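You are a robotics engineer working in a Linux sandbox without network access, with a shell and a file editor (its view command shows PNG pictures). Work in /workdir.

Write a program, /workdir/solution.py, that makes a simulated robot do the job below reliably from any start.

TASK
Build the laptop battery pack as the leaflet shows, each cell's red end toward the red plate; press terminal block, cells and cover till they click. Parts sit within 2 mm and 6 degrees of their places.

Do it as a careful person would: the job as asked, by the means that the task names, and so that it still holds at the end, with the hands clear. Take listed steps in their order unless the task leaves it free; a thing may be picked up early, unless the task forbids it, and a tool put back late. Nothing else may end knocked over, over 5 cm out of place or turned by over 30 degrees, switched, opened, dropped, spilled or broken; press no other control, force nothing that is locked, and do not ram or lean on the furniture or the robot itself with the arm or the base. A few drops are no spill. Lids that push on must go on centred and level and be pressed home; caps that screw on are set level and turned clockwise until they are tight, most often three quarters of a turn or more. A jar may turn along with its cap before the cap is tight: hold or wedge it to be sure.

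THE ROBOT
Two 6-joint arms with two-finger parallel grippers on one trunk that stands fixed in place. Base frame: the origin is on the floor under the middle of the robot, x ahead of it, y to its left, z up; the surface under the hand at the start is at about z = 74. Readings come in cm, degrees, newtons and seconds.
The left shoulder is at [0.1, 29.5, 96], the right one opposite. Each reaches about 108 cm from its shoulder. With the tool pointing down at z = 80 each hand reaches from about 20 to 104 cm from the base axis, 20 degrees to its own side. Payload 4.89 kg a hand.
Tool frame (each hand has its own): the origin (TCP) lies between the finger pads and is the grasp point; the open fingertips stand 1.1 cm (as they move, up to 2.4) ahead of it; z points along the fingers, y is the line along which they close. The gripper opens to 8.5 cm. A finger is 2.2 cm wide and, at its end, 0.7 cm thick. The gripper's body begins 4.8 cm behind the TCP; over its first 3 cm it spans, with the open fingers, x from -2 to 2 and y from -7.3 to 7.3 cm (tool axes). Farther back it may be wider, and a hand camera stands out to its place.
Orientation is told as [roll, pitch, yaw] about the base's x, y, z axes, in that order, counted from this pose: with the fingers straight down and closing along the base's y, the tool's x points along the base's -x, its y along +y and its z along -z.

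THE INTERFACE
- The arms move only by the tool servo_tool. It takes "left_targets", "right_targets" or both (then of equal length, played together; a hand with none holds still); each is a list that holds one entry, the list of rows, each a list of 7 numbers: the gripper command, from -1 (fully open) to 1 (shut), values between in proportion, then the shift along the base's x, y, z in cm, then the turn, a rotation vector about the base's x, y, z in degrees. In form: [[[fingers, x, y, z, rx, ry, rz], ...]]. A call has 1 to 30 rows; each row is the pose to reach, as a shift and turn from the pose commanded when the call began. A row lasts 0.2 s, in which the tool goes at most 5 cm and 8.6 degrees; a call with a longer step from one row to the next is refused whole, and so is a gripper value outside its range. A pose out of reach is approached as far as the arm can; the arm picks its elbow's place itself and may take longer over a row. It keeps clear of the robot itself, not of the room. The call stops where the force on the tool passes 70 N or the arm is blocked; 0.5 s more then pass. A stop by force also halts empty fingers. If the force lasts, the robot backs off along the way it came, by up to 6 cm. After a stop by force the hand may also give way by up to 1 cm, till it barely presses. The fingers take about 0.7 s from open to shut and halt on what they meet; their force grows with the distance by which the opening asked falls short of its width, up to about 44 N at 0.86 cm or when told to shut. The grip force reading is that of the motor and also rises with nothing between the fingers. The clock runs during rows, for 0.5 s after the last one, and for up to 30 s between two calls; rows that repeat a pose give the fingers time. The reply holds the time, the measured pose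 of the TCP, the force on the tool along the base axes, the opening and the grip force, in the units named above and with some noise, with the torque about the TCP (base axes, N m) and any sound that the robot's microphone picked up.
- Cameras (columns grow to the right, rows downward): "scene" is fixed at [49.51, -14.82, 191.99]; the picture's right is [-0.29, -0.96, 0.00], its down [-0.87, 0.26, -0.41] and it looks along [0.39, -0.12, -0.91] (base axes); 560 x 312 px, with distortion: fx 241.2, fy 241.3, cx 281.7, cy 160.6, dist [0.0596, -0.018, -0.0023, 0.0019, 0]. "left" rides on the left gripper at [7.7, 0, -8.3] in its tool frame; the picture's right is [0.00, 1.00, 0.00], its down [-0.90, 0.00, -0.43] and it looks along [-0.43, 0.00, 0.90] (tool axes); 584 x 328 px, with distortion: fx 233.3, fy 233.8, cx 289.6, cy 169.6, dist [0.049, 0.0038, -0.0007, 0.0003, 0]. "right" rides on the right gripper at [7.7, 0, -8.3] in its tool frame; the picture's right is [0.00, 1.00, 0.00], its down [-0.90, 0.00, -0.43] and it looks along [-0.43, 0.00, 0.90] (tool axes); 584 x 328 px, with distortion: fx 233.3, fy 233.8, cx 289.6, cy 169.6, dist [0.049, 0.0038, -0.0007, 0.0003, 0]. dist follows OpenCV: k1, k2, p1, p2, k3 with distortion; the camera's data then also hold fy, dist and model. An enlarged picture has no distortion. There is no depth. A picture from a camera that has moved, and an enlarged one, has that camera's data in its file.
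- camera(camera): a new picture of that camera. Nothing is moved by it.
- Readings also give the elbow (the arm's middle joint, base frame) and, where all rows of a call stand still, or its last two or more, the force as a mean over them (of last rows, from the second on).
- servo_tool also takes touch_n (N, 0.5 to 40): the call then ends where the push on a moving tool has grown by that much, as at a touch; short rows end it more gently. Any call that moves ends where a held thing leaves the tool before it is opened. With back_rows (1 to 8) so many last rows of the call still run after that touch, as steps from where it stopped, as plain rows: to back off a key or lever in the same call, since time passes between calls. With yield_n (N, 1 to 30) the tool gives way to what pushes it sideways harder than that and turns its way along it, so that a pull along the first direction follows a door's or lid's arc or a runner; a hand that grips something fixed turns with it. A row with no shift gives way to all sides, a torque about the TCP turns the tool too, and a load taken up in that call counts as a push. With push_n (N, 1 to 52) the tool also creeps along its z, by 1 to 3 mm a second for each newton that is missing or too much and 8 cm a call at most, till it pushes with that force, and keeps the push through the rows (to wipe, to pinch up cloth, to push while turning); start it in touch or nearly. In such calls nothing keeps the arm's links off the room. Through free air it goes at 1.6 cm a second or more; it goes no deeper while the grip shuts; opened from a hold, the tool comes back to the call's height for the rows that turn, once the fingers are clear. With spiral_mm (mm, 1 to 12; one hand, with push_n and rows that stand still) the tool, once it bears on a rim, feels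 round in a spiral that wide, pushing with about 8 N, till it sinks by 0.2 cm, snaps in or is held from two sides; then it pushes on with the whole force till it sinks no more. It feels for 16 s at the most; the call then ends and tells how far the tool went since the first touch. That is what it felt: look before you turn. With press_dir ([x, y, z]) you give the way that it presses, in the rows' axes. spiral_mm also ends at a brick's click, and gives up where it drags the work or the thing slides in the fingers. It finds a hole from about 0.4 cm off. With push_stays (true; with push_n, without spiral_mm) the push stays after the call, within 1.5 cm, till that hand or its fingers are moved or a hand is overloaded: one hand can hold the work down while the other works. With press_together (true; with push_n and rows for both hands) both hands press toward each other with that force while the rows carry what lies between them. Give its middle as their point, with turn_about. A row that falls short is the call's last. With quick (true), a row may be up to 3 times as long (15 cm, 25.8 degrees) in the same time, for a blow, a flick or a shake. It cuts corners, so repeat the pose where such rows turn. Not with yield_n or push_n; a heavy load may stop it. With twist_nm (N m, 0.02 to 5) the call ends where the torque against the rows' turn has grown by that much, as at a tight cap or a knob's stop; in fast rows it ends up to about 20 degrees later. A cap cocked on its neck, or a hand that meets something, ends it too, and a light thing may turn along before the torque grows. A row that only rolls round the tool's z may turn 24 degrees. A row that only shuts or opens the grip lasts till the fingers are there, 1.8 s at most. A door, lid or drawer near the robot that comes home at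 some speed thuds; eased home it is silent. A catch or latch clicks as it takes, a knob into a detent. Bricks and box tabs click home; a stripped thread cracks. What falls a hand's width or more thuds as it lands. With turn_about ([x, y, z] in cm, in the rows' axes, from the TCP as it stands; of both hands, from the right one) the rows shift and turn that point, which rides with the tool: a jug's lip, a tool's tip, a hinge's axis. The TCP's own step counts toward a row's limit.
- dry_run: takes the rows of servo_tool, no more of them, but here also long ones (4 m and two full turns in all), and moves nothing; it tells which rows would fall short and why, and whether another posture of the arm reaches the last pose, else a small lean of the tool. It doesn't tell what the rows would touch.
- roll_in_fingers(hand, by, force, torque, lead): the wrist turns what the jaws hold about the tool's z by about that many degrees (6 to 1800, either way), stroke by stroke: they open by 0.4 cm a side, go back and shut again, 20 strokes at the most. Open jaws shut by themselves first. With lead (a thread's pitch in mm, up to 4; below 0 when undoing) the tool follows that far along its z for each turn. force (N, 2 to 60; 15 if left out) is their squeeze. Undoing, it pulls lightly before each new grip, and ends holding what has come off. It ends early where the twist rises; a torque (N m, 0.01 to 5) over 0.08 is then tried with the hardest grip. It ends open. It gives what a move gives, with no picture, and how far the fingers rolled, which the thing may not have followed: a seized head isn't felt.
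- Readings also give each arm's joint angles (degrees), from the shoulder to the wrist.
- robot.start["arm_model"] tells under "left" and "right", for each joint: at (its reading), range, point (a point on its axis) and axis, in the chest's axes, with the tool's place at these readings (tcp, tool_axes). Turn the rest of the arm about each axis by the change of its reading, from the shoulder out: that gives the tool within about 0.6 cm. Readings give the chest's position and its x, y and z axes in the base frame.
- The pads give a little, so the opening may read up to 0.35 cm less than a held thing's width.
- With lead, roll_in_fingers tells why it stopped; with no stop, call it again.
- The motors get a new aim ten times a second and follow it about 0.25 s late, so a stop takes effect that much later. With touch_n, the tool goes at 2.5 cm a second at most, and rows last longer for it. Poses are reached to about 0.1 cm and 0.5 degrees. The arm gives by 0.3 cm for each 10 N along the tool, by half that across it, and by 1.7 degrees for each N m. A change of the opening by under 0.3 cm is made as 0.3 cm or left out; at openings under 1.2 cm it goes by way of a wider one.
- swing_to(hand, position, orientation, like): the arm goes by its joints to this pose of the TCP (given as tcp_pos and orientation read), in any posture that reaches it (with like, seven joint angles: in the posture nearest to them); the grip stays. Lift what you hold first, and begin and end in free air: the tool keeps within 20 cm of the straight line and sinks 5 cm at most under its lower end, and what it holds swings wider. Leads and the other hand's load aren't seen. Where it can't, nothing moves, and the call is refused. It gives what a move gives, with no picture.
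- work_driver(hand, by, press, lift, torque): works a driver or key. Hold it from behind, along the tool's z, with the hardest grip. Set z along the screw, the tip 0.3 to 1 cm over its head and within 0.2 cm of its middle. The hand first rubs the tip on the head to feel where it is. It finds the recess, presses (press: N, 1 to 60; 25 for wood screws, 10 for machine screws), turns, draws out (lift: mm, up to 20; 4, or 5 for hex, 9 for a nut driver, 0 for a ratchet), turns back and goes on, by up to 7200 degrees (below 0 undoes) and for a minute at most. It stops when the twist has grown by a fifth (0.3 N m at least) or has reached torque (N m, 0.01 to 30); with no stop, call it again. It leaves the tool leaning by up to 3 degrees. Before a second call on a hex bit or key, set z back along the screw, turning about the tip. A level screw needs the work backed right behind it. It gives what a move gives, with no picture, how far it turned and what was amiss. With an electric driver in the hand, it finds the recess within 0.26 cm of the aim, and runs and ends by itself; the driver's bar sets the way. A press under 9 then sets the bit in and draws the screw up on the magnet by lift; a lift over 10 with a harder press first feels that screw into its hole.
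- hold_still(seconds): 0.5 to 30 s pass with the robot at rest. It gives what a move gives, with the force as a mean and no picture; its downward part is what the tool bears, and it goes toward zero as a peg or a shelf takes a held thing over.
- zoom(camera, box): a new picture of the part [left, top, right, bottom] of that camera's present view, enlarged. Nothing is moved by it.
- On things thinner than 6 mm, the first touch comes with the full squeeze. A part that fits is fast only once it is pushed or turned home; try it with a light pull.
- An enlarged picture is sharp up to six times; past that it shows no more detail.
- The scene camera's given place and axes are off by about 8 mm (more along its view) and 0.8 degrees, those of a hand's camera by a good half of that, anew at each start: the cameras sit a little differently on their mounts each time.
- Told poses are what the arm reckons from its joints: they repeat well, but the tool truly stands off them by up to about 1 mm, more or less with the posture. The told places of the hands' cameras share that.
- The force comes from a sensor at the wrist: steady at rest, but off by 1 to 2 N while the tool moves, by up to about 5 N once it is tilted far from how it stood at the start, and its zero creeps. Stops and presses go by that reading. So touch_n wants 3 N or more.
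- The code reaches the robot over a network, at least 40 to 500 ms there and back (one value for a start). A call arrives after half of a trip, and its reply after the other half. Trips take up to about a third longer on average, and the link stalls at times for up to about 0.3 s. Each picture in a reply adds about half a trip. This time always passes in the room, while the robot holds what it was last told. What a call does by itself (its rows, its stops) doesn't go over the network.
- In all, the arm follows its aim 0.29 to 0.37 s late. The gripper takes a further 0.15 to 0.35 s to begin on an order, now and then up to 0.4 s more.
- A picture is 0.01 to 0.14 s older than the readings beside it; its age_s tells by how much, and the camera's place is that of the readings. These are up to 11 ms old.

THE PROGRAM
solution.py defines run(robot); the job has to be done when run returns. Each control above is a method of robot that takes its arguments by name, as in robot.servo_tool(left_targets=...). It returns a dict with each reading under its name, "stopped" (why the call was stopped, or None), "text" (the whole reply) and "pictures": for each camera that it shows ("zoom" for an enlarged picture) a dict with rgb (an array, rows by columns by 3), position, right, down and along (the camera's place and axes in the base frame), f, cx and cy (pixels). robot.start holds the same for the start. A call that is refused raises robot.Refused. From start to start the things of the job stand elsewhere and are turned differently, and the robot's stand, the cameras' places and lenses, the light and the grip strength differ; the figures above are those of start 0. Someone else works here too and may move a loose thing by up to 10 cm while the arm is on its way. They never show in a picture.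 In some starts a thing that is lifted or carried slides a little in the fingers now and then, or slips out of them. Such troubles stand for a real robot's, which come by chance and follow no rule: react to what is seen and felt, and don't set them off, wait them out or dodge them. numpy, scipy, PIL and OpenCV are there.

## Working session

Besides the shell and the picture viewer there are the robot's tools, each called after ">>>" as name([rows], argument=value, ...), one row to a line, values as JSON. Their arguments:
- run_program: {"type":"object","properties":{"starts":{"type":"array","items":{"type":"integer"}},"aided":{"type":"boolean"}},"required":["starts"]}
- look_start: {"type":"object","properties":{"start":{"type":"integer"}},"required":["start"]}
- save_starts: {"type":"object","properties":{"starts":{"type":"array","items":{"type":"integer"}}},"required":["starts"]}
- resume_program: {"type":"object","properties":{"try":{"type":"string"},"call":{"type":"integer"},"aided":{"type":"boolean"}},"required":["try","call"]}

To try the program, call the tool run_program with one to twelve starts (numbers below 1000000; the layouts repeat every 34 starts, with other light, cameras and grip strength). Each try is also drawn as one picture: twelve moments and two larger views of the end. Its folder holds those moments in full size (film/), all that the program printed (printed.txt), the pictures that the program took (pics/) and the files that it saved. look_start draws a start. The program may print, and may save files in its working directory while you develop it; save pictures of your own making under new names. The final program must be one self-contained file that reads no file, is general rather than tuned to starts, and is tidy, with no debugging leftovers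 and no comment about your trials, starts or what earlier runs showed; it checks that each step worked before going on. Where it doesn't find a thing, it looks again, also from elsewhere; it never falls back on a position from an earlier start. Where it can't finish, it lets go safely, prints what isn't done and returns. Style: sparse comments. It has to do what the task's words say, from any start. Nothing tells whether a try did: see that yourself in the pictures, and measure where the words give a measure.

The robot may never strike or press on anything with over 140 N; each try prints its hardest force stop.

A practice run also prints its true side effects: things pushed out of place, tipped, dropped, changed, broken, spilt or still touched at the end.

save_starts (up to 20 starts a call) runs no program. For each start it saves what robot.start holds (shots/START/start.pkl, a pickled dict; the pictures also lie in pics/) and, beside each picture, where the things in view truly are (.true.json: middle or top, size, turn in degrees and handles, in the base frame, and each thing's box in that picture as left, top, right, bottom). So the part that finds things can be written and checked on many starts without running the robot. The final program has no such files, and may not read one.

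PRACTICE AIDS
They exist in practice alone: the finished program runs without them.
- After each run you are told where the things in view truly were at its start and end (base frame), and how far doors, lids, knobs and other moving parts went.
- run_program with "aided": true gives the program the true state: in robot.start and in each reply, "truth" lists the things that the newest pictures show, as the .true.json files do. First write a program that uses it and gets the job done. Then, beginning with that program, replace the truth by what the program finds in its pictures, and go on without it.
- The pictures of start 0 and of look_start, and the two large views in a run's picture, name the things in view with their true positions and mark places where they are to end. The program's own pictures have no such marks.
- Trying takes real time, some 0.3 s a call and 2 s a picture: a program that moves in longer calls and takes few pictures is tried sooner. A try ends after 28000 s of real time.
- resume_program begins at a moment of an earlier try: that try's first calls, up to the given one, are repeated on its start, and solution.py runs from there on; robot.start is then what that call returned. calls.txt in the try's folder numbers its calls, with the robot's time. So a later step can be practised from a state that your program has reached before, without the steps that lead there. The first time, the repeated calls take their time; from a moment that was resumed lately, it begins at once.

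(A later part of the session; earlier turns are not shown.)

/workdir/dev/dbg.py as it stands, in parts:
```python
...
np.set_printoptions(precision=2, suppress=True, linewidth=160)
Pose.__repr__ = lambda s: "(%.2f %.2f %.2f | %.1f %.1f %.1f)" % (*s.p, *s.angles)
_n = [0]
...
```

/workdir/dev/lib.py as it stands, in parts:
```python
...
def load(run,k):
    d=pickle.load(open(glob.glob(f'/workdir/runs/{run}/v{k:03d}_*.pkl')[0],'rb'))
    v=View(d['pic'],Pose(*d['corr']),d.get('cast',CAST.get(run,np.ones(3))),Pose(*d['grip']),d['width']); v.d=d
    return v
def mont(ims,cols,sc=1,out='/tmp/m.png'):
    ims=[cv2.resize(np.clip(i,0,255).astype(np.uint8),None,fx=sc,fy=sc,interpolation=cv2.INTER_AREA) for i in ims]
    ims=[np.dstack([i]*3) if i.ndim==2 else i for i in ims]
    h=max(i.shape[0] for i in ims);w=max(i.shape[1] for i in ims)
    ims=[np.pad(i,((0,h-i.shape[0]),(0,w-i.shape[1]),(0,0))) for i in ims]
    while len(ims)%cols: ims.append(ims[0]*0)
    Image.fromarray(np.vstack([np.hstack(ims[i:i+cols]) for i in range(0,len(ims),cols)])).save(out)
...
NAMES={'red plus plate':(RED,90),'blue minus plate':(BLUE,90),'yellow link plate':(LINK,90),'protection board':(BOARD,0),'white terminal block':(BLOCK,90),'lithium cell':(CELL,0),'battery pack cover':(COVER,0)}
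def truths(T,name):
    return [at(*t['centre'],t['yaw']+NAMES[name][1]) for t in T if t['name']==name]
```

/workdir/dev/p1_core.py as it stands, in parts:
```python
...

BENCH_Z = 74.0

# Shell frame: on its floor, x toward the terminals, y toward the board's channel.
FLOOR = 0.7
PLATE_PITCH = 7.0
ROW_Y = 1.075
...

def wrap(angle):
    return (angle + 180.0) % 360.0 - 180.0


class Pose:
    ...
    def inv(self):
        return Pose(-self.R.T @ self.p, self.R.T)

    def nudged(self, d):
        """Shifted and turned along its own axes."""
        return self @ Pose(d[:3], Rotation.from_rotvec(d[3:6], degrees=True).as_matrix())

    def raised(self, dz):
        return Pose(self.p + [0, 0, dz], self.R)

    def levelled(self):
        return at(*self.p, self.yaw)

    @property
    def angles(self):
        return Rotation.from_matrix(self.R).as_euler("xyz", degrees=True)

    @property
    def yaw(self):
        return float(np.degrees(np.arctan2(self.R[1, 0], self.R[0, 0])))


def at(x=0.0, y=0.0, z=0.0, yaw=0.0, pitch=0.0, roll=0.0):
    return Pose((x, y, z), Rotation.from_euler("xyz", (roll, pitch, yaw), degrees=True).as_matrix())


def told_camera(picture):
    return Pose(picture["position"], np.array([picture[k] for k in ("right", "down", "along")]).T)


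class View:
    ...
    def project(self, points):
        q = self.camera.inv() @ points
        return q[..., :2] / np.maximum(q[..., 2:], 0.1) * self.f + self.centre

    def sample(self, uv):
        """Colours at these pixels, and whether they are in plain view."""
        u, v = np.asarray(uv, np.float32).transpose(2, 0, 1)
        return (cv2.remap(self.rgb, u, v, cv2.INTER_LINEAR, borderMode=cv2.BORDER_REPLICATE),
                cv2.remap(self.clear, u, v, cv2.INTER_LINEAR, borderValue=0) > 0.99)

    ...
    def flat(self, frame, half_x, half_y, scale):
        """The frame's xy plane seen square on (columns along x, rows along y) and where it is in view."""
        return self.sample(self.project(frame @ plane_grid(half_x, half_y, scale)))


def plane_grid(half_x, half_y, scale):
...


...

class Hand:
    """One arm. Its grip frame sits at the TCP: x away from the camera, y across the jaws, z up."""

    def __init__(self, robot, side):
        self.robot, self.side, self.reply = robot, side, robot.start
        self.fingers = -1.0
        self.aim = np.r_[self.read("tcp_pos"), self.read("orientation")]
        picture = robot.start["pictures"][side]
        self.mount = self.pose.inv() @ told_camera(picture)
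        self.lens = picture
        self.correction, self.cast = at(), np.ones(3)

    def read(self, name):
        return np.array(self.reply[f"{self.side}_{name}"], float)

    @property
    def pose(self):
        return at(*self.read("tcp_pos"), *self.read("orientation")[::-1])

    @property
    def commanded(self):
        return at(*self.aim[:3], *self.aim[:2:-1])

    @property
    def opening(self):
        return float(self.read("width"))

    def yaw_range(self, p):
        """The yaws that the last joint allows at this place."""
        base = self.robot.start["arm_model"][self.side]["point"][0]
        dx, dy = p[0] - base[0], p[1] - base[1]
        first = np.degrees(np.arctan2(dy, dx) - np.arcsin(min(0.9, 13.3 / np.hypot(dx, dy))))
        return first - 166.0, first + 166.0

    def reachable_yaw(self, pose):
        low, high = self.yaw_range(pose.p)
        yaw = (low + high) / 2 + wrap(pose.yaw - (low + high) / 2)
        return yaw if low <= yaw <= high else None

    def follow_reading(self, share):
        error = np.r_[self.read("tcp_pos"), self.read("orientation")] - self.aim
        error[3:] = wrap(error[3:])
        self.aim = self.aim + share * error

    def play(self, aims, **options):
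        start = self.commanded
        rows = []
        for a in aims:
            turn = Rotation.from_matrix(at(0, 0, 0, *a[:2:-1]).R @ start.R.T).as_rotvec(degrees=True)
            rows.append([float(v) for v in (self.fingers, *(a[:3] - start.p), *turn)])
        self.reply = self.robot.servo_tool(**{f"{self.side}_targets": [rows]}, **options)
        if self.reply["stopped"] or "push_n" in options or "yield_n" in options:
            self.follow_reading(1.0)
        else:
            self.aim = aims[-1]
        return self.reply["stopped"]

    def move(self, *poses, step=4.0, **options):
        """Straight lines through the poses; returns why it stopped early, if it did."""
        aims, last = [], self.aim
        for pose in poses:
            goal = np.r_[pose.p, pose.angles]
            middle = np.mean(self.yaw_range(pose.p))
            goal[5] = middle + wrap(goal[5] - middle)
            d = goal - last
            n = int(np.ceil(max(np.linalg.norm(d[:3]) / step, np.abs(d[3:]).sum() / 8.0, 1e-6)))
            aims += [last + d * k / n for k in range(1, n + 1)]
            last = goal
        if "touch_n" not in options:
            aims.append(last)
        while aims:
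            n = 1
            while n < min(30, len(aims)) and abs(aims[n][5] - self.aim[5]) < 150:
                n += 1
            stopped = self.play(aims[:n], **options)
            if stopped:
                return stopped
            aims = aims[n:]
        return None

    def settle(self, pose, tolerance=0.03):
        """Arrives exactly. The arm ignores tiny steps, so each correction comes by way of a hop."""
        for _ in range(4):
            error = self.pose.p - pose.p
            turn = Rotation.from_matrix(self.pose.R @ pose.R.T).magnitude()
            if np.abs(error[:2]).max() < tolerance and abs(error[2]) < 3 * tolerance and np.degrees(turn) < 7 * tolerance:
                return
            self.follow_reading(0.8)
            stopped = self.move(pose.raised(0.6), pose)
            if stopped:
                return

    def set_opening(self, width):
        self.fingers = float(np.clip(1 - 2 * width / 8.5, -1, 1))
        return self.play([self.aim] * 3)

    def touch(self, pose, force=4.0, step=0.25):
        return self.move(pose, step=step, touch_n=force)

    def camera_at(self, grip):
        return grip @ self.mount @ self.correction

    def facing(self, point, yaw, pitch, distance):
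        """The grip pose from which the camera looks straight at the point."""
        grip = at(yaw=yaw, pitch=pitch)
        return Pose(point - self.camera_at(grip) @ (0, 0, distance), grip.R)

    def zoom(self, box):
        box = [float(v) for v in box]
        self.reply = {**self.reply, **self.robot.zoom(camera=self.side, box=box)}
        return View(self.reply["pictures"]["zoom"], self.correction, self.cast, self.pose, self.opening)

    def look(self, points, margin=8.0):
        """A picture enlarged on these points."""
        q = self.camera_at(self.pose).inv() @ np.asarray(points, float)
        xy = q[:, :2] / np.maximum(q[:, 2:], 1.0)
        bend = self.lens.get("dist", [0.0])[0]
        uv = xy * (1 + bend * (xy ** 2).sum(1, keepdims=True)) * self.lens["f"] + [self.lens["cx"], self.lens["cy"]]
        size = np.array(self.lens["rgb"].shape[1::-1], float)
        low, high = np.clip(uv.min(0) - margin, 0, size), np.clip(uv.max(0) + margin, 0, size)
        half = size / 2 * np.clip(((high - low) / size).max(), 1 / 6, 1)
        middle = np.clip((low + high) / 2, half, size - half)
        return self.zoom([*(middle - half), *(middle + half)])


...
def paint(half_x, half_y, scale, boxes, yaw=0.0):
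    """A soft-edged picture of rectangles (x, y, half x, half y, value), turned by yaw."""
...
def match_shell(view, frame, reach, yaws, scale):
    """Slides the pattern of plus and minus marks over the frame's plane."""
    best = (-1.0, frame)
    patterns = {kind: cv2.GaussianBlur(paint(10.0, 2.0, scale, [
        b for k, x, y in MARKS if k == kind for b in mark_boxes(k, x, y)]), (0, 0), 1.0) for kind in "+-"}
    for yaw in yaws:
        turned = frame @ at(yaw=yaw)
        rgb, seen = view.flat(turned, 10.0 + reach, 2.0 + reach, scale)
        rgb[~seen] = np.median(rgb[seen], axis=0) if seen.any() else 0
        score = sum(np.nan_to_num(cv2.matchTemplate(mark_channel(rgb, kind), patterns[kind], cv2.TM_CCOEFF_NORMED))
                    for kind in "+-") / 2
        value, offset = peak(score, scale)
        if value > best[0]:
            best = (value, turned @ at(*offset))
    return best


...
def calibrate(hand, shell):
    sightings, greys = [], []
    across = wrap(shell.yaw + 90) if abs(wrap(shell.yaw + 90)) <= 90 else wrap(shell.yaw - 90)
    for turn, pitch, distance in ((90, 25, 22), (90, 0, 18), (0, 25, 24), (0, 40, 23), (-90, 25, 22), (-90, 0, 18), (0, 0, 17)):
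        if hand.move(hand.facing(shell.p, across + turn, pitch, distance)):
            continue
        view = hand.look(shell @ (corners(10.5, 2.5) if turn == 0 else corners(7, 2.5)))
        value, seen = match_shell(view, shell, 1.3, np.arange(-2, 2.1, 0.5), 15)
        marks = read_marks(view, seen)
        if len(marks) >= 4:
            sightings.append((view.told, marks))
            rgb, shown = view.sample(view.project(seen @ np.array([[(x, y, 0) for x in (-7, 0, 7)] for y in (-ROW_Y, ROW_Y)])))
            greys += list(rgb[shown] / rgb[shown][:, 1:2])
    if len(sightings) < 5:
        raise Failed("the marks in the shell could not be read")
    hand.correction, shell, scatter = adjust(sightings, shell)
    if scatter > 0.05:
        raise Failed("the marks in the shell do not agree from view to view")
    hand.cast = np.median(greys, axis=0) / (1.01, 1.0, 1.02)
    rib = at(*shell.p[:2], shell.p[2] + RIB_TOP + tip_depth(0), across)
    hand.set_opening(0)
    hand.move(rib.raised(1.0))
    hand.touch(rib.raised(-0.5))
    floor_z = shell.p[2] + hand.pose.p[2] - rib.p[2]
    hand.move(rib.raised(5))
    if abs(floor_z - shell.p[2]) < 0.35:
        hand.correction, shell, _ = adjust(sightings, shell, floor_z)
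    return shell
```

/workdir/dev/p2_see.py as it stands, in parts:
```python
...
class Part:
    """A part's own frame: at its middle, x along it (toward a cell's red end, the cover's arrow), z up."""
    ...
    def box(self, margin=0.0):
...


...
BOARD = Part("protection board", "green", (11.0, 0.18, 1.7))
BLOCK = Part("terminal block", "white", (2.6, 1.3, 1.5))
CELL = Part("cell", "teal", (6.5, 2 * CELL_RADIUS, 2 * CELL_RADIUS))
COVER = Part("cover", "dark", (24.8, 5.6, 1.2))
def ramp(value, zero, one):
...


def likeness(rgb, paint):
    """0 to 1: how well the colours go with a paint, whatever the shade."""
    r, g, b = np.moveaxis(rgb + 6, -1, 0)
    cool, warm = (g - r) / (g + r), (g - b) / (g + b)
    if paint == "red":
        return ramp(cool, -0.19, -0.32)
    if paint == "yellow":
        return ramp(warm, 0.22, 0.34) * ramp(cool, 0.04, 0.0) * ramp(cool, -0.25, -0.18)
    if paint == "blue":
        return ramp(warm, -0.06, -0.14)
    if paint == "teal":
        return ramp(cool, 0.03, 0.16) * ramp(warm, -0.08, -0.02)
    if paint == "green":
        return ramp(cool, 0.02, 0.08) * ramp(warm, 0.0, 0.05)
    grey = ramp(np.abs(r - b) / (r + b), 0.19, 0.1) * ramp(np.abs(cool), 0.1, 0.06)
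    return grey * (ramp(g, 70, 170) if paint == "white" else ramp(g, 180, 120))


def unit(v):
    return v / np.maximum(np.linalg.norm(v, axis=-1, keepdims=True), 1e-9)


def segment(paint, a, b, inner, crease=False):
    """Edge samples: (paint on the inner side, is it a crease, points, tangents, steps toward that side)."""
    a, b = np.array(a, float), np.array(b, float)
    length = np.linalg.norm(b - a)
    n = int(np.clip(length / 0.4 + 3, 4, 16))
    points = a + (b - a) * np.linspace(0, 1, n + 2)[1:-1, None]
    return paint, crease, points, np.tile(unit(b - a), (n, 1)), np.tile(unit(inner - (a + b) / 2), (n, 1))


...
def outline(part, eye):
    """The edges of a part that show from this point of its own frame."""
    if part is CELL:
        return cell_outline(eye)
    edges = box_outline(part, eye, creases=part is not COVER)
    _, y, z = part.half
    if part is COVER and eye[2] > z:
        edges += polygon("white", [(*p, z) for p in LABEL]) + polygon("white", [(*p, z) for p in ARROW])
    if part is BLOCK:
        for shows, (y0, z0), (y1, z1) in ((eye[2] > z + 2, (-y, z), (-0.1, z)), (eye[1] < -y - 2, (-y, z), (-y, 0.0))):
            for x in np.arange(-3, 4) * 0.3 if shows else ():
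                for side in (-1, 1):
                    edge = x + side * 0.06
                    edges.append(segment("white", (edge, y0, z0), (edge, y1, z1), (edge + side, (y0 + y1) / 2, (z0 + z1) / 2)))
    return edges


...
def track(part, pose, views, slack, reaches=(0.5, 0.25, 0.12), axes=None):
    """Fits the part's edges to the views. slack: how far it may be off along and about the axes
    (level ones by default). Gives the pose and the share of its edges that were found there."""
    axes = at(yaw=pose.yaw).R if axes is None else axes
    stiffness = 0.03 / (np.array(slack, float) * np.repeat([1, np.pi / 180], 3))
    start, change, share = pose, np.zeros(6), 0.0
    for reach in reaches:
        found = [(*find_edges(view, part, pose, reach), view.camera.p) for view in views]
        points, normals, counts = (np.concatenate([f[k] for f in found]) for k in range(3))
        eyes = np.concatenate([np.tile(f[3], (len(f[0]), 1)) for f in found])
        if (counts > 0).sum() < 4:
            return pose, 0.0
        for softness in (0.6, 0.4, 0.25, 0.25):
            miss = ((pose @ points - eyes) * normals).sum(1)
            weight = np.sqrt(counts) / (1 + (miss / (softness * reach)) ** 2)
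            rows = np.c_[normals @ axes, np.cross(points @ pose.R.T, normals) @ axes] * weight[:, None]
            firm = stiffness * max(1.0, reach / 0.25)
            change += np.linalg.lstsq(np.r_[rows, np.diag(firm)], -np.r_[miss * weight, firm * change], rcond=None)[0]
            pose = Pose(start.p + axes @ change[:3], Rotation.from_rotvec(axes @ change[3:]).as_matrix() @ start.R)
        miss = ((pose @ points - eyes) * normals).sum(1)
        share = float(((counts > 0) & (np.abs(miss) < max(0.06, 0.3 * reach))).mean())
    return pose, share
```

View /tmp/m.png

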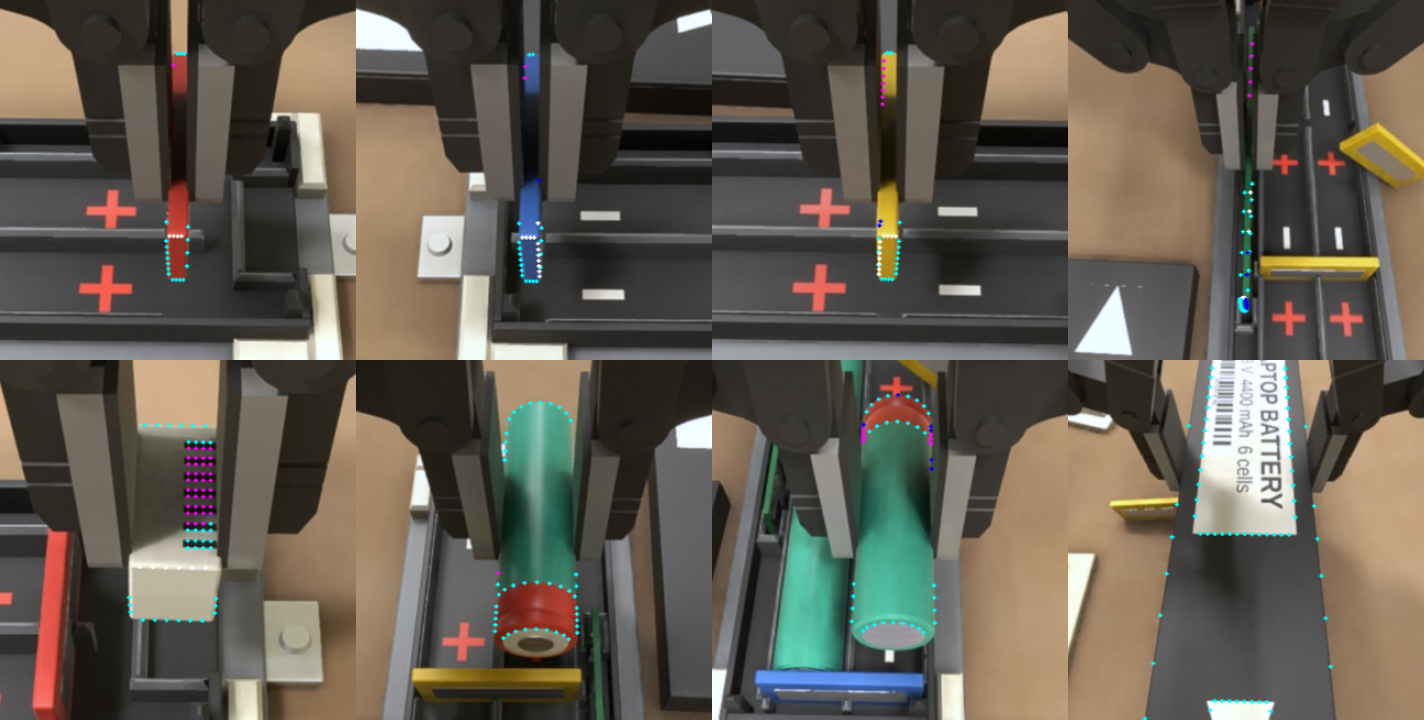

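```bash
cd /workdir && python3 - <<'E'
s=open('dev/p1_core.py').read()
s=s.replace("FLOOR = 0.7\n","FLOOR = 0.63\n")
s=s.replace('''def wrap(angle):
    return (angle + 180.0) % 360.0 - 180.0
''','''class Dropped(Exception):
    """The held part has left the fingers."""


def wrap(angle):
    return (angle + 180.0) % 360.0 - 180.0


def unit(v):
    return v / np.maximum(np.linalg.norm(v, axis=-1, keepdims=True), 1e-9)


def turned(rotation_vector):
    return Rotation.from_rotvec(rotation_vector, degrees=True).as_matrix()


def swing(a, b):
    """The shortest turn, as a rotation vector, from one direction to another."""
    normal = np.cross(a, b)
    return unit(normal) * np.degrees(np.arctan2(np.linalg.norm(normal), np.dot(a, b)))
''')
s=s.replace("Pose(d[:3], Rotation.from_rotvec(d[3:6], degrees=True).as_matrix())","Pose(d[:3], turned(d[3:6]))")
s=s.replace('''    @property
    def angles(self):
        return Rotation.from_matrix(self.R).as_euler("xyz", degrees=True)
''','''    def turn_to(self, other):
        return Rotation.from_matrix(other.R @ self.R.T).as_rotvec(degrees=True)

    def near(self, other, distance, angle):
        return np.linalg.norm(other.p - self.p) < distance and np.linalg.norm(self.turn_to(other)) < angle

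    @property
    def tilt(self):
        return float(np.linalg.norm(swing(UP, self.R[:, 2])))
''')
s=s.replace("BENCH_Z = 74.0\n","BENCH_Z = 74.0\nUP = np.array([0.0, 0.0, 1.0])\n")
a=s.index('class Hand:');b=s.index('    def camera_at(self')
s=s[:a]+'''class Hand:
    """One arm. Its grip frame sits at the TCP: x away from the camera, y across the jaws, z up the tool."""

    def __init__(self, robot, side):
        self.robot, self.side, self.reply = robot, side, robot.start
        model = robot.start["arm_model"][side]
        point, axis = np.array(model["point"]), np.array(model["axis"])
        self.shoulder = point[0] + robot.start["chest position"]
        self.arm_length = np.linalg.norm(point[3] - point[0]) + np.linalg.norm(point[4] - point[3])
        self.wrist_offset = (point[5] - point[4]) @ axis[1]
        self.wrist_length = abs((point[6] - point[5]) @ axis[5])
        self.tool_length = abs((model["tcp"] - point[5]) @ axis[6])
        self.lens = robot.start["pictures"][side]
        self.mount = self.pose.inv() @ told_camera(self.lens)
        self.correction, self.cast = at(), np.ones(3)
        self.aim = self.numbers(self.pose)
        self.fingers, self.load_width, self.clicks = -1.0, None, 0

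    def read(self, name):
        return np.array(self.reply[f"{self.side}_{name}"], float)

    @property
    def pose(self):
        return at(*self.read("tcp_pos"), *self.read("orientation")[::-1])

    @property
    def commanded(self):
        return self.posed(self.aim)

    @property
    def opening(self):
        return float(self.read("width"))

    def posture(self, pose):
        """The reach that the arm has to spare in this pose, and the angle of its last joint."""
        up = pose.R[:, 2]
        wrist = pose.p + self.tool_length * up - self.shoulder
        first = np.arctan2(wrist[1], wrist[0]) - np.arcsin(np.clip(self.wrist_offset / np.hypot(*wrist[:2]), -1, 1))
        lateral = np.array([-np.sin(first), np.cos(first), 0])
        link = unit(np.cross(lateral, up))
        spare = self.arm_length - np.linalg.norm(wrist - self.wrist_offset * lateral - self.wrist_length * link)
        return spare, np.degrees(np.arctan2(pose.R[:, 0] @ np.cross(up, link), pose.R[:, 0] @ link))

    def reaches(self, pose, margin=0.7):
        spare, last = self.posture(pose)
        return spare > margin and abs(last) < 168

    def within_reach(self, pose):
        """The pose, drawn in and turned back as far as the arm needs."""
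        while self.posture(pose)[0] < 1.0:
            pose = Pose(pose.p + 0.5 * unit((self.shoulder - pose.p) * (1, 1, 0)), pose.R)
        last = self.posture(pose)[1]
        return pose @ at(yaw=np.clip(last, -167, 167) - last)

    def numbers(self, pose):
        """Place, tilt and spin, the spin counted so that the last joint stays between its stops."""
        tilt = swing(UP, pose.R[:, 2])
        spin, last = Pose(pose.p, turned(-tilt) @ pose.R).yaw, self.posture(pose)[1]
        return np.r_[pose.p, tilt[:2], last + wrap(spin - last)]

    @staticmethod
    def posed(numbers):
        return Pose(numbers[:3], turned([*numbers[3:5], 0]) @ at(yaw=numbers[5]).R)

    def follow_reading(self):
        self.aim = self.numbers(self.pose)

    def note(self, reply):
        self.reply = {**self.reply, **reply}
        self.clicks += sum(line.startswith("heard") and ("snap" in line or "click" in line)
                           for line in reply["text"].split("\\n"))

    def play(self, aims, **options):
        start = self.commanded
        rows = [[float(v) for v in (self.fingers, *(a[:3] - start.p), *start.turn_to(self.posed(a)))] for a in aims]
        self.note(self.robot.servo_tool(**{f"{self.side}_targets": [rows]}, **options))
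        stopped = self.reply["stopped"]
        self.aim = aims[-1]
        if stopped or "push_n" in options or not self.pose.near(self.commanded, 0.6, 2.0):
            self.follow_reading()
        if self.load_width and ("left the tool" in (stopped or "") or self.opening < 0.5 * self.load_width):
            self.load_width = None
            raise Dropped
        return stopped

    def move(self, *poses, step=4.0, **options):
        """Straight lines through the poses; returns why it stopped early, if it did."""
        aims, last = [], self.aim
        for pose in poses:
            goal = self.numbers(pose)
            d = goal - last
            n = int(np.ceil(max(np.linalg.norm(d[:3]) / step, (np.linalg.norm(d[3:5]) + abs(d[5])) / 8.0) - 0.01))
            aims += [last + d * k / n for k in range(1, n + 1)]
            last = goal
        aims.append(last)
        while aims:
            n = 1
            while n < min(30, len(aims)) and np.abs(aims[n][3:] - self.aim[3:]).sum() < 160:
                n += 1
            stopped = self.play(aims[:n], **options)
            if stopped:
                return stopped
            aims = aims[n:]
        return None

    def touch(self, pose, force=4.0, step=0.25):
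        return self.move(pose, step=step, touch_n=force)

    def press(self, force):
        self.play([self.aim] * 7, push_n=force)

    def aim_fingers(self, opening):
        """The opening that the fingers take with the next move."""
        self.fingers, self.load_width = float(np.clip(1 - 2 * opening / 8.5, -1, 1)), None

    def set_opening(self, opening):
        self.aim_fingers(opening)
        self.play([self.aim] * 3)

'''+s[b:]
s=s.replace('''        self.reply = {**self.reply, **self.robot.zoom(camera=self.side, box=box)}
''','''        self.note(self.robot.zoom(camera=self.side, box=box))
''')
s=s.replace("return Pose(point - self.camera_at(grip) @ (0, 0, distance), grip.R)","return self.within_reach(Pose(point - self.camera_at(grip) @ (0, 0, distance), grip.R))")
s=s.replace("((90, 25, 22), (90, 0, 18), (0, 25, 24), (0, 40, 23), (-90, 25, 22), (-90, 0, 18), (0, 0, 17))","((90, 25, 22), (90, 0, 18), (0, 0, 17), (-90, 0, 18), (-90, 25, 22), (0, -20, 24))")
s=s.replace("if len(sightings) < 5:","if len(sightings) < 4:")
s=s.replace('''    hand.set_opening(0)
    hand.move(rib.raised(1.0))
    hand.touch(rib.raised(-0.5))
''','''    hand.set_opening(0)
    hand.move(rib.raised(4.0), rib.raised(1.0))
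    touched = hand.touch(rib.raised(-0.9), 3.0, 0.2)
''').replace("if abs(floor_z - shell.p[2]) < 0.35:","if touched and abs(floor_z - shell.p[2]) < 0.4:")
s=s.replace('''        turned = frame @ at(yaw=yaw)
        rgb, seen = view.flat(turned,''','''        plane = frame @ at(yaw=yaw)
        rgb, seen = view.flat(plane,''').replace("best = (value, turned @ at(*offset))","best = (value, plane @ at(*offset))")
open('dev/p1_core.py','w').write(s)

s=open('dev/p2_see.py').read()
a=s.index('def unit');b=s.index('def segment')
s=s[:a]+s[b:]
s=s.replace('''    return grey * (ramp(g, 70, 170) if paint == "white" else ramp(g, 180, 120))''','''    return grey * ramp(g, *{"white": (90, 200), "pale": (45, 140), "dark": (180, 120)}[paint])''')
s=s.replace('Part("terminal block", "white"','Part("terminal block", "pale"').replace('edges.append(segment("white", (edge','edges.append(segment("pale", (edge')
s=s.replace("Rotation.from_rotvec(axes @ change[3:]).as_matrix()","turned(np.degrees(axes @ change[3:]))")
s+='''

def patterns(part):
    """Per paint, rectangles (x, y, half x, half y) seen from above that have it, and such as have not."""
    x = part.half[0]
    if part is CELL:
        return {"teal": ([(-0.5, 0, 2.6, 0.7)], [(-3.9, 0, 0.4, 0.7), (2.9, 0, 0.4, 0.7), (0, -1.3, 2, 0.1), (0, 1.3, 2, 0.1)]),
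                "red": ([(2.7, 0, 0.35, 0.7)], [(1.4, 0, 0.3, 0.7)])}
    if part is COVER:
        return {"white": ([(-3, 0, 6.3, 1.8), (9.7, 0, 0.6, 0.5)], [(6.2, 0, 2.3, 2.4), (-11, 0, 1.1, 2.4)]),
                "dark": ([(6.2, 0, 2.3, 2.4), (-11, 0, 1.1, 2.4)], [(0, -3.9, x, 0.4), (0, 3.9, x, 0.4)])}
    if part is BLOCK:
        return {"white": ([(0, 0.25, 1.2, 0.3), (-1.15, 0, 0.1, 0.55), (1.15, 0, 0.1, 0.55)],
                          [(0, -1.3, 1.5, 0.2), (0, 1.3, 1.5, 0.2), (-1.9, 0, 0.2, 1.2), (1.9, 0, 0.2, 1.2), (0, -0.4, 0.9, 0.2)])}
    return {part.paint: ([(0, 0, x, 0.17)], [(0, -2.3, x, 0.2), (0, 2.3, x, 0.2), (0, 0.75, x, 0.1), (0, -0.75, x, 0.1)])}


def mosaic(views, frame, half_x, half_y, scale):
    """The frame's plane, each spot from the camera that looks most squarely on it."""
    points = frame @ plane_grid(half_x, half_y, scale)
    picture, nearest = np.zeros(points.shape, np.float32), np.full(points.shape[:2], np.inf)
    for view in views:
        rgb, seen = view.sample(view.project(points))
        distance = np.linalg.norm(points - view.camera.p, axis=2)
        better = seen & (distance < nearest)
        picture[better], nearest[better] = rgb[better], distance[better]
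    return picture, points


def spot(part, views, frame, half_x, half_y):
    """Rough poses of such parts over an area of the bench, as (score, pose), the best first."""
    scale, yaw_step = (4, 4) if part is COVER else (7, 6 if part is BOARD else 10)
    seen_at = {CELL: 1.2, COVER: 1.2, BLOCK: 1.4}.get(part, 1.5)
    rgb, points = mosaic(views, frame.raised(seen_at), half_x, half_y, scale)
    layers = {colour: np.float32(likeness(rgb, colour)) for colour in patterns(part)}
    best, yaws = np.zeros(rgb.shape[:2]), np.zeros(rgb.shape[:2])
    size = part.half[0] + 1.6
    for yaw in range(0, 360 if part in (CELL, COVER, BLOCK) else 180, yaw_step):
        score = np.ones_like(best)
        for colour, groups in patterns(part).items():
            has, has_not = (paint(size, size, scale, [(*box, 1) for box in group], yaw) for group in groups)
            kernel = has / has.sum() - has_not / has_not.sum()
            score *= np.maximum(cv2.filter2D(layers[colour], -1, kernel, borderType=cv2.BORDER_CONSTANT), 0)
        score **= 1 / len(layers)
        yaws[score > best] = yaw
        best = np.maximum(best, score)
    found = []
    while best.max() > 0.22 and len(found) < 14:
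        i = np.unravel_index(best.argmax(), best.shape)
        pose = at(*points[i][:2], frame.p[2] + part.half[2], frame.yaw + yaws[i])
        found.append((float(best[i]), pose))
        best[(np.abs(pose.inv() @ points)[..., :2] < part.half[:2] * (1.2, 1) + 0.6).all(2)] = 0
    return found


def upright(part, pose):
    """Of the poses in which the part looks the same, the one whose z is the most nearly up."""
    if part is CELL:
        return at(*pose.p, pose.yaw, -np.degrees(np.arcsin(np.clip(pose.R[2, 0], -1, 1))))
    if part not in (BLOCK, COVER) and pose.R[2, 2] < 0:
        return pose @ at(roll=180)
    return pose


def recognise(part, views, rough, bench_z):
    """The part's pose, however it lies, and the share of its edges that agree in the last view."""
    if part is CELL:
        ways = [(0, pitch, 0, lift) for pitch in (0, -15, 15) for lift in (0, 0.7, 1.6)]
    elif part is COVER:
        ways = [(0, 0, 0, 0), (0, 0, 0, 1.2), (0, 0, -15, 0.8), (0, 0, 15, 0.8)]
    elif part is BLOCK:
        ways = [(yaw, pitch, roll, lift) for pitch in (0, 90, -90) for roll in (0, 90, 180, 270)
                for yaw in ((0, 180) if pitch == 0 else (0,)) for lift in (0, 0.9)]
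    else:
        slopes = (0,) if part is BOARD else (0, -25, 25)
        ways = [(0, pitch, roll, lift) for pitch in slopes for roll in (0, 90, 45, -45) for lift in (0.5, 0, 1.3)]
    eye, tries = views[-1].camera.p, []
    for yaw, pitch, roll, lift in ways:
        start = at(0, 0, 0, rough.yaw + yaw, pitch, roll)
        z = bench_z + lift - (start @ part.box())[:, 2].min()
        start.p = eye + (rough.p - eye) * (z - eye[2]) / (rough.p[2] - eye[2])
        tries.append(start)
    best = (-1.0, rough)
    for rank, start in enumerate([rough] + tries):
        pose, share = track(part, start, views, (1, 1, 0.3, 15, 8, 15), (0.9, 0.5, 0.25))
        if share > 0.3 or rank == 0:
            pose, share = track(part, upright(part, pose), views, (0.5, 0.5, 0.3, 8, 5, 5), (0.25, 0.12))
            sunk = bench_z - 0.15 - (pose @ part.box())[:, 2].min() if part is not CELL else bench_z + 0.75 - pose.p[2]
            share -= max(sunk, 0) * 0.5 + 0.04 * (pose.tilt > 8)
            if share > best[0] + 0.01:
                best = (share, pose)
    pose = upright(part, best[1])
    return pose, track(part, pose, views[-1:], (0.03, 0.03, 0.03, 0.5, 0.5, 0.5), (0.12,))[1]
'''
open('dev/p2_see.py','w').write(s)
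for f in ('dev/lib.py','dev/dbg.py'):
    s=open(f).read().replace("*s.angles)","*Rotation.from_matrix(s.R).as_euler('xyz',degrees=True))")
    open(f,'w').write(s)
E
python3 - <<'E'
exec(open('/workdir/dev/lib.py').read())
import time
for R in ('008_start12','008_start0','008_start3','008_start16'):
    vs=[load(R,k) for k in range(10,14)];sh=Pose(*vs[0].d['extra']['shell']);T=sum((v.d['truth'] for v in vs),[])
    t=time.time()
    for name,(part,_) in NAMES.items():
        tr=truths(T,name);out=[]
        for sc,p in spot(part,vs,sh@at(4,-2,-FLOOR),40,23)[:9]:
            e=min(tr,key=lambda q:np.linalg.norm(q.p-p.p));d=np.linalg.norm((e.p-p.p)[:2])
            out.append('%.2f(%.1f,%d)'%(sc,d,wrap(e.yaw-p.yaw)) if d<1.5 else '%.2fX'%sc)
        print(R[4:],name[:8],*out)
    print(time.time()-t)
E
```

```text
start12 red plus 0.79(0.2,4) 0.51X 0.48X 0.47X 0.46X 0.46X 0.46X 0.44X 0.44X
start12 blue min 0.87(0.2,4) 0.53X 0.44X 0.26X 0.26X
start12 yellow l 0.78(0.3,4) 0.53(0.0,4) 0.22X
start12 protecti 0.81(0.3,0) 0.55X 0.51X 0.49X 0.42X 0.42X 0.42X 0.42X 0.42X
start12 white te 0.89(0.2,3) 0.82X 0.80X 0.80X 0.78X 0.76X 0.75X 0.74X 0.74X
start12 lithium  0.99(0.1,3) 0.98(0.3,3) 0.98(0.2,4) 0.97(0.0,-3) 0.92(0.2,3) 0.89(0.1,5) 0.24X 0.23X 0.23X
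start12 battery  0.94(0.1,0) 0.51X 0.46X 0.45X 0.39X 0.39X 0.37X 0.35X 0.33X
4.976568937301636
start0 red plus 0.54(0.1,2) 0.53X 0.52X 0.49X 0.48X 0.47X 0.45X 0.40X 0.40X
start0 blue min 0.92(0.1,2) 0.55X 0.43X 0.25X 0.23X
start0 yellow l 0.40(0.1,2) 0.23(0.1,2)
start0 protecti 0.63(0.0,2) 0.46X 0.45X 0.43X 0.43X 0.42X 0.42X 0.42X 0.41X
start0 white te 0.79X 0.79X 0.75X 0.75X 0.74X 0.74X 0.73X 0.71X 0.69X
start0 lithium  0.98(0.1,-3) 0.98(0.1,0) 0.98(0.2,2) 0.95(0.5,-2) 0.76(0.3,-4) 0.68(0.3,-3) 0.25X 0.23X 0.23X
start0 battery  0.98(0.1,-1) 0.52X 0.51X 0.49X 0.47X 0.45X 0.38X 0.35X 0.33X
4.488282918930054
start3 red plus 0.75(0.3,2) 0.51X 0.48X 0.47X 0.46X 0.45X 0.45X 0.44X 0.44X
start3 blue min 0.84(0.5,2) 0.67X 0.44X 0.32X
start3 yellow l 0.65(0.5,2) 0.33(0.3,2)
start3 protecti 0.67(0.1,-1) 0.60X 0.55X 0.43X 0.42X 0.42X 0.42X 0.42X 0.42X
start3 white te 0.89(0.5,-177) 0.82X 0.79X 0.75X 0.74X 0.73X 0.73X 0.71X 0.69X
start3 lithium  1.00(0.2,0) 1.00(0.3,2) 0.99(0.4,4) 0.99(0.3,3) 0.99(0.2,5) 0.95(0.8,-2) 0.45X 0.32X 0.28(1.3,37)
start3 battery  0.92(0.3,1) 0.48X 0.48X 0.47X 0.46X 0.38X 0.34X 0.34X 0.34X
4.419386148452759
start16 red plus 0.57X 0.56(0.1,3) 0.48X 0.47X 0.47X 0.45X 0.43X 0.43X 0.43X
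start16 blue min 0.85(0.2,3) 0.57X 0.45X 0.24X 0.24X 0.24X 0.23X 0.23X
start16 yellow l 0.34(0.2,3)
start16 protecti 0.53(0.5,-2) 0.43X 0.43X 0.43X 0.42X 0.42X 0.42X 0.42X 0.42X
start16 white te 0.89(0.0,-2) 0.81X 0.78X 0.76X 0.75X 0.75X 0.75X 0.73X 0.73X
start16 lithium  0.99(0.0,0) 0.99(0.3,5) 0.98(0.3,1) 0.98(0.2,0) 0.97(0.2,1) 0.97(0.2,0) 0.45X 0.44X 0.43X
start16 battery  0.96(0.1,0) 0.52X 0.51X 0.49X 0.48X 0.41X 0.40X 0.39X 0.37X
4.37485671043396
```

```bash
cd /workdir && python3 - <<'E'
exec(open('/workdir/dev/lib.py').read())
ims=[]
for R in ('008_start0','008_start16'):
    vs=[load(R,k) for k in range(10,14)];sh=Pose(*vs[0].d['extra']['shell'])
    rgb,_=mosaic(vs,sh@at(-12,-2,-FLOOR+1.5),24,20,12)
    ims+=[rgb[::-1],np.dstack([likeness(rgb,'white')]*3)[::-1]*150+np.dstack([likeness(rgb,'yellow')+likeness(rgb,'red'),likeness(rgb,'yellow')+likeness(rgb,'green'),likeness(rgb,'blue')])[::-1]*255]
mont(ims,2,1)
E
```

```text
(no output)
```

View /tmp/m.png

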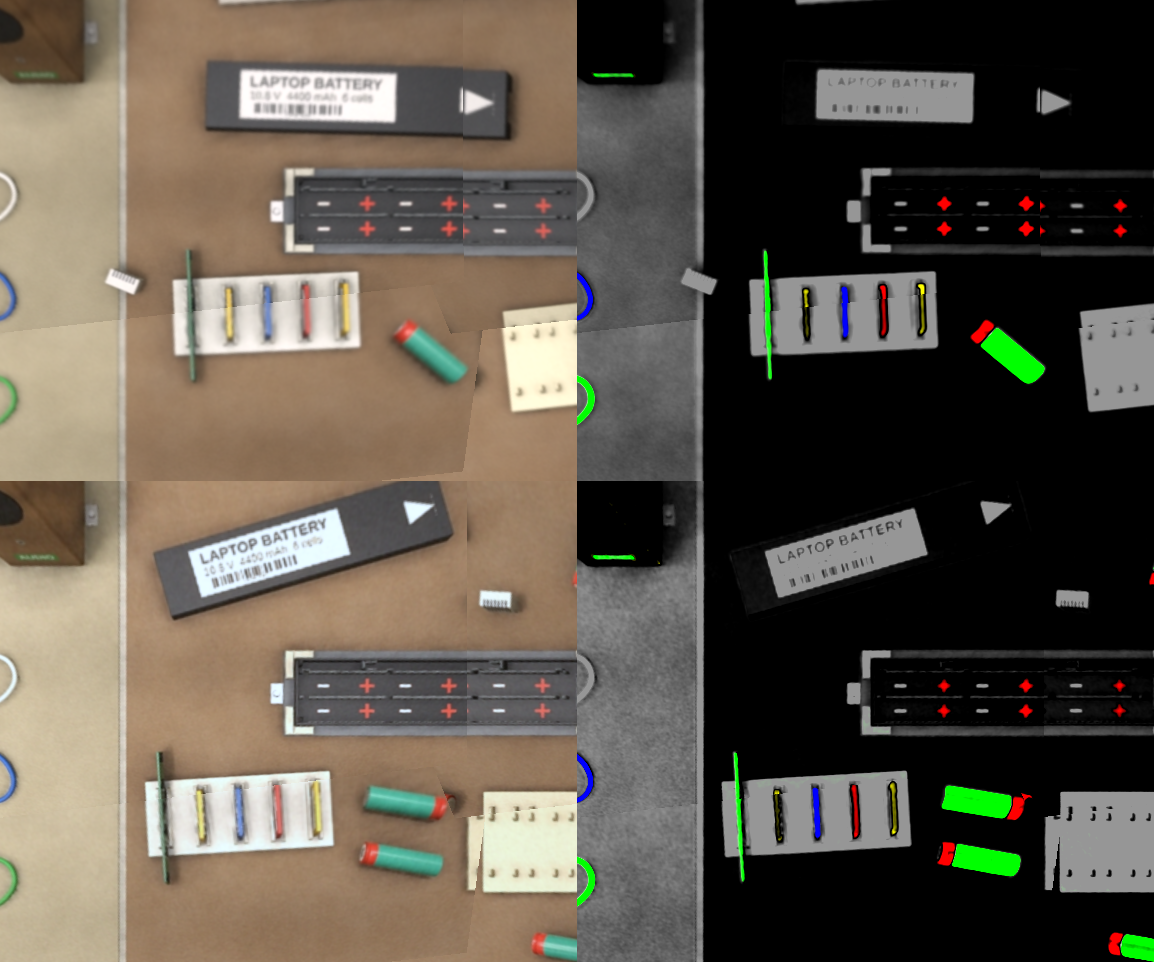

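```bash
cd /workdir && python3 - <<'E'
s=open('dev/p2_see.py').read()
s=s.replace("return ramp(warm, 0.22, 0.34) * ramp(cool, 0.04, 0.0) * ramp(cool, -0.25, -0.18)","return ramp(warm + 0.8 * cool, 0.125, 0.23) * ramp(cool, 0.03, -0.01) * ramp(cool, -0.25, -0.18)")
s=s.replace('''    grey = ramp(np.abs(r - b)''','''    if paint == "bright":
        return b / 150
    grey = ramp(np.abs(r - b)''')
a=s.index('def patterns');b=s.index('def mosaic')
s=s[:a]+'''def patterns(part):
    """Tests from above: a paint, rectangles (x, y, half x, half y) that have it, and such as have not."""
    x = part.half[0]
    if part is CELL:
        return [("teal", [(-0.5, 0, 2.6, 0.7)], [(-3.9, 0, 0.4, 0.7), (2.9, 0, 0.4, 0.7), (0, -1.3, 2, 0.1), (0, 1.3, 2, 0.1)]),
                ("red", [(2.7, 0, 0.35, 0.7)], [(1.4, 0, 0.3, 0.7)])]
    if part is COVER:
        bare = [(6.2, 0, 2.3, 2.4), (-11, 0, 1.1, 2.4)]
        return [("white", [(-3, 0, 6.3, 1.8), (9.7, 0, 0.6, 0.5)], bare), ("dark", bare, [(0, -3.9, x, 0.4), (0, 3.9, x, 0.4)])]
    if part is BLOCK:
        return ([("bright", [(side * 0.95, 0, 0.25, 0.5)], [(side * 1.9, 0, 0.2, 0.6)]) for side in (-1, 1)]
                + [("bright", [(0, side * 0.25, 1.2, 0.3)], [(0, side * 1.3, 1.3, 0.2)]) for side in (-1, 1)])
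    return [(part.paint, [(k * x * 0.38, 0, x * 0.17, 0.15)], [(k * x * 0.38, side * 1.3, x * 0.17, 0.9) for side in (-1, 1)])
            for k in range(-2, 3)]


'''+s[b:]
s=s.replace('''for colour in patterns(part)}''','''for colour, _, _ in patterns(part)}''')
s=s.replace("size = part.half[0] + 1.6","size = part.half[0] + 1.3")
s=s.replace("(CELL, COVER, BLOCK) else 180","(CELL, COVER) else 180")
s=s.replace("for colour, groups in patterns(part).items():","for colour, *groups in patterns(part):").replace("score **= 1 / len(layers)","score **= 1 / len(patterns(part))")
s=s.replace("while best.max() > 0.22","while best.max() > 0.2").replace("(7, 6 if part is BOARD else 10)","(7, 4 if part is BOARD else 10)")
open('dev/p2_see.py','w').write(s)
E
cat > dev/t_spot.py <<'E'
exec(open('/workdir/dev/lib.py').read())
import time
for R in ('008_start12','008_start0','008_start3','008_start16'):
    vs=[load(R,k) for k in range(10,14)];sh=Pose(*vs[0].d['extra']['shell']);T=sum((v.d['truth'] for v in vs),[])
    t=time.time()
    for name,(part,_) in NAMES.items():
        if part in (CELL,COVER): continue
        tr=truths(T,name);out=[]
        for sc,p in spot(part,vs,sh@at(4,-2,-FLOOR),40,23)[:5]:
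            e=min(tr,key=lambda q:np.linalg.norm(q.p-p.p));d=np.linalg.norm((e.p-p.p)[:2])
            out.append('%.2f(%.1f,%d)'%(sc,d,wrap(e.yaw-p.yaw)) if d<1.5 else '%.2fX[%d,%d]'%(sc,*(sh.inv()@p.p)[:2]))
        print(R[4:],name[:8],*out)
    print(time.time()-t)
    t=time.time()
    for k in range(14,41,3):
        a,b=load(R,k),load(R,k+1);part=NAMES[a.d['extra']['name']][0];P=Pose(*a.d['extra']['obj'])
        rough=at(*(P.p[:2]+np.random.randn(2)*.3),sh.p[2]-FLOOR+part.half[2],P.yaw+np.random.randn()*4)
        Q,s=recognise(part,[a],rough,sh.p[2]-FLOOR);Q2,s2=recognise(part,[a,b],Q,sh.p[2]-FLOOR)
        print('   ',part.name[:8],P.inv()@Q,round(s,2),P.inv()@Q2,round(s2,2)) if R in('008_start12','008_start3') or np.linalg.norm(P.p-Q2.p)>.3 or s2<.6 else 0
    print(time.time()-t)
E
python3 dev/t_spot.py
```

```text
start12 red plus 0.84(0.2,4) 0.38X[1,0] 0.33X[-5,0] 0.20X[9,0]
start12 blue min 0.91(0.2,4) 0.42X[-35,-6]
start12 yellow l 0.91(0.3,4) 0.86(0.0,4)
start12 protecti 0.88(0.4,0) 0.40X[23,0] 0.28X[23,0] 0.23X[22,0]
start12 white te 1.04(0.1,-176) 0.72X[-12,1] 0.68X[14,1] 0.67X[-19,20] 0.64X[25,14]
7.35824728012085
    minus pl (0.20 0.17 0.28 | 19.8 -9.3 -4.6) 0.83 (-0.00 -0.02 0.12 | 1.8 0.6 0.2) 0.94
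    link pla (-0.03 -0.00 0.04 | 0.8 -0.3 -0.2) 0.8 (-0.05 -0.01 0.07 | 1.5 0.2 0.2) 0.89
    plus pla (0.06 0.00 0.61 | 20.1 -8.9 -4.2) 0.79 (-0.04 -0.03 0.12 | 1.3 0.6 0.2) 0.98
    protecti (-1.24 -0.25 0.67 | 1.4 0.8 0.3) 0.61 (-0.03 -0.02 0.15 | -0.8 0.0 -0.1) 0.75
    terminal (-0.29 0.28 1.41 | -70.8 65.2 -77.4) 0.36 (-0.24 0.17 1.29 | -81.1 61.2 -80.5) 0.56
    cell (-0.14 0.04 0.19 | 0.0 2.3 -1.6) 0.94 (-0.08 -0.03 0.06 | 0.0 0.6 -0.7) 0.93
    cell (-0.14 0.15 0.27 | 0.0 2.5 -0.8) 0.93 (-0.06 0.08 0.12 | 0.0 1.0 0.1) 0.93
    cell (-0.11 -0.05 0.21 | 0.0 2.4 -1.0) 0.93 (-0.09 -0.08 0.13 | 0.0 0.8 -0.1) 0.93
    cover (0.01 -0.07 0.17 | 0.2 0.6 -0.1) 0.84 (0.02 -0.04 0.13 | 0.4 0.4 -0.2) 1.0
6.306826591491699
start0 red plus 0.57(0.2,2) 0.42X[1,0] 0.36X[-5,0] 0.23X[9,0]
start0 blue min 0.95(0.2,2) 0.46X[-35,-6]
start0 yellow l 0.80(0.2,2) 0.62(0.2,2)
start0 protecti 0.82(0.1,0)
start0 white te 0.88X[-24,-23] 0.79(0.1,-2) 0.76X[3,9] 0.63X[-12,0] 0.58X[-21,-9]
6.319391489028931
    cover (-0.03 -0.10 0.44 | 0.7 -0.4 -0.9) 0.77 (-0.04 -0.06 0.38 | 0.5 -0.2 -0.7) 0.74
5.104532241821289
start3 red plus 0.82(0.3,2) 0.37X[1,0] 0.30X[-5,0] 0.21X[8,0]
start3 blue min 0.89(0.5,2) 0.66X[-35,-6]
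start3 yellow l 0.96(0.5,2) 0.77(0.1,2)
start3 protecti 0.71(0.1,-1) 0.46X[22,5] 0.34X[20,5] 0.26X[26,4]
start3 white te 1.01(0.3,2) 0.75X[10,-24] 0.73X[-13,20] 0.70X[-12,0] 0.69X[-20,-5]
6.20991325378418
    minus pl (0.42 0.07 -0.27 | 1.5 -1.2 -2.1) 0.73 (0.01 -0.16 0.16 | 2.4 0.3 -1.1) 0.82
    link pla (0.31 0.21 -0.25 | 1.9 -1.6 -2.4) 0.76 (-0.22 -0.09 0.31 | 3.1 1.0 -0.7) 0.68
    plus pla (0.42 -0.03 0.54 | 23.6 -17.0 -10.8) 0.76 (-0.11 -0.11 0.27 | 6.1 2.0 -0.3) 0.64
    protecti (0.35 0.20 -0.40 | 0.6 1.6 -0.4) 0.84 (-0.04 -0.16 0.25 | 3.6 2.0 -1.0) 0.75
    terminal (-0.18 0.31 0.25 | 19.3 0.6 -1.5) 0.85 (-0.17 0.20 0.34 | 22.3 0.6 -1.4) 0.66
    cell (0.30 0.24 -0.01 | -0.0 -0.6 -1.2) 0.99 (0.04 -0.00 0.28 | 0.0 2.5 0.6) 0.94
    cell (0.29 0.85 1.14 | 0.0 -4.9 4.1) 0.75 (-0.07 0.19 0.39 | -0.0 0.8 -1.0) 0.78
    cell (-0.17 -0.05 0.16 | 0.0 1.4 -0.7) 0.91 (-0.12 -0.05 0.09 | 0.0 0.8 -0.6) 0.84
    cover (-0.19 0.24 0.38 | 0.1 -0.8 -0.1) 0.86 (-0.20 0.23 0.34 | 0.3 -0.7 -0.1) 0.6
5.924520969390869
start16 red plus 0.58(0.1,3) 0.39X[0,-9] 0.28X[1,0] 0.22X[-5,0]
start16 blue min 0.89(0.1,3) 0.45X[-35,-6]
start16 yellow l 0.84(0.2,3) 0.71(0.2,3) 0.24X[-32,11]
start16 protecti 0.70(0.3,1)
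start16 white te 0.94(0.1,-2) 0.92X[-24,-23] 0.78X[-1,15] 0.71X[-12,0] 0.64X[-20,-7]
6.089776277542114
5.1546502113342285
```

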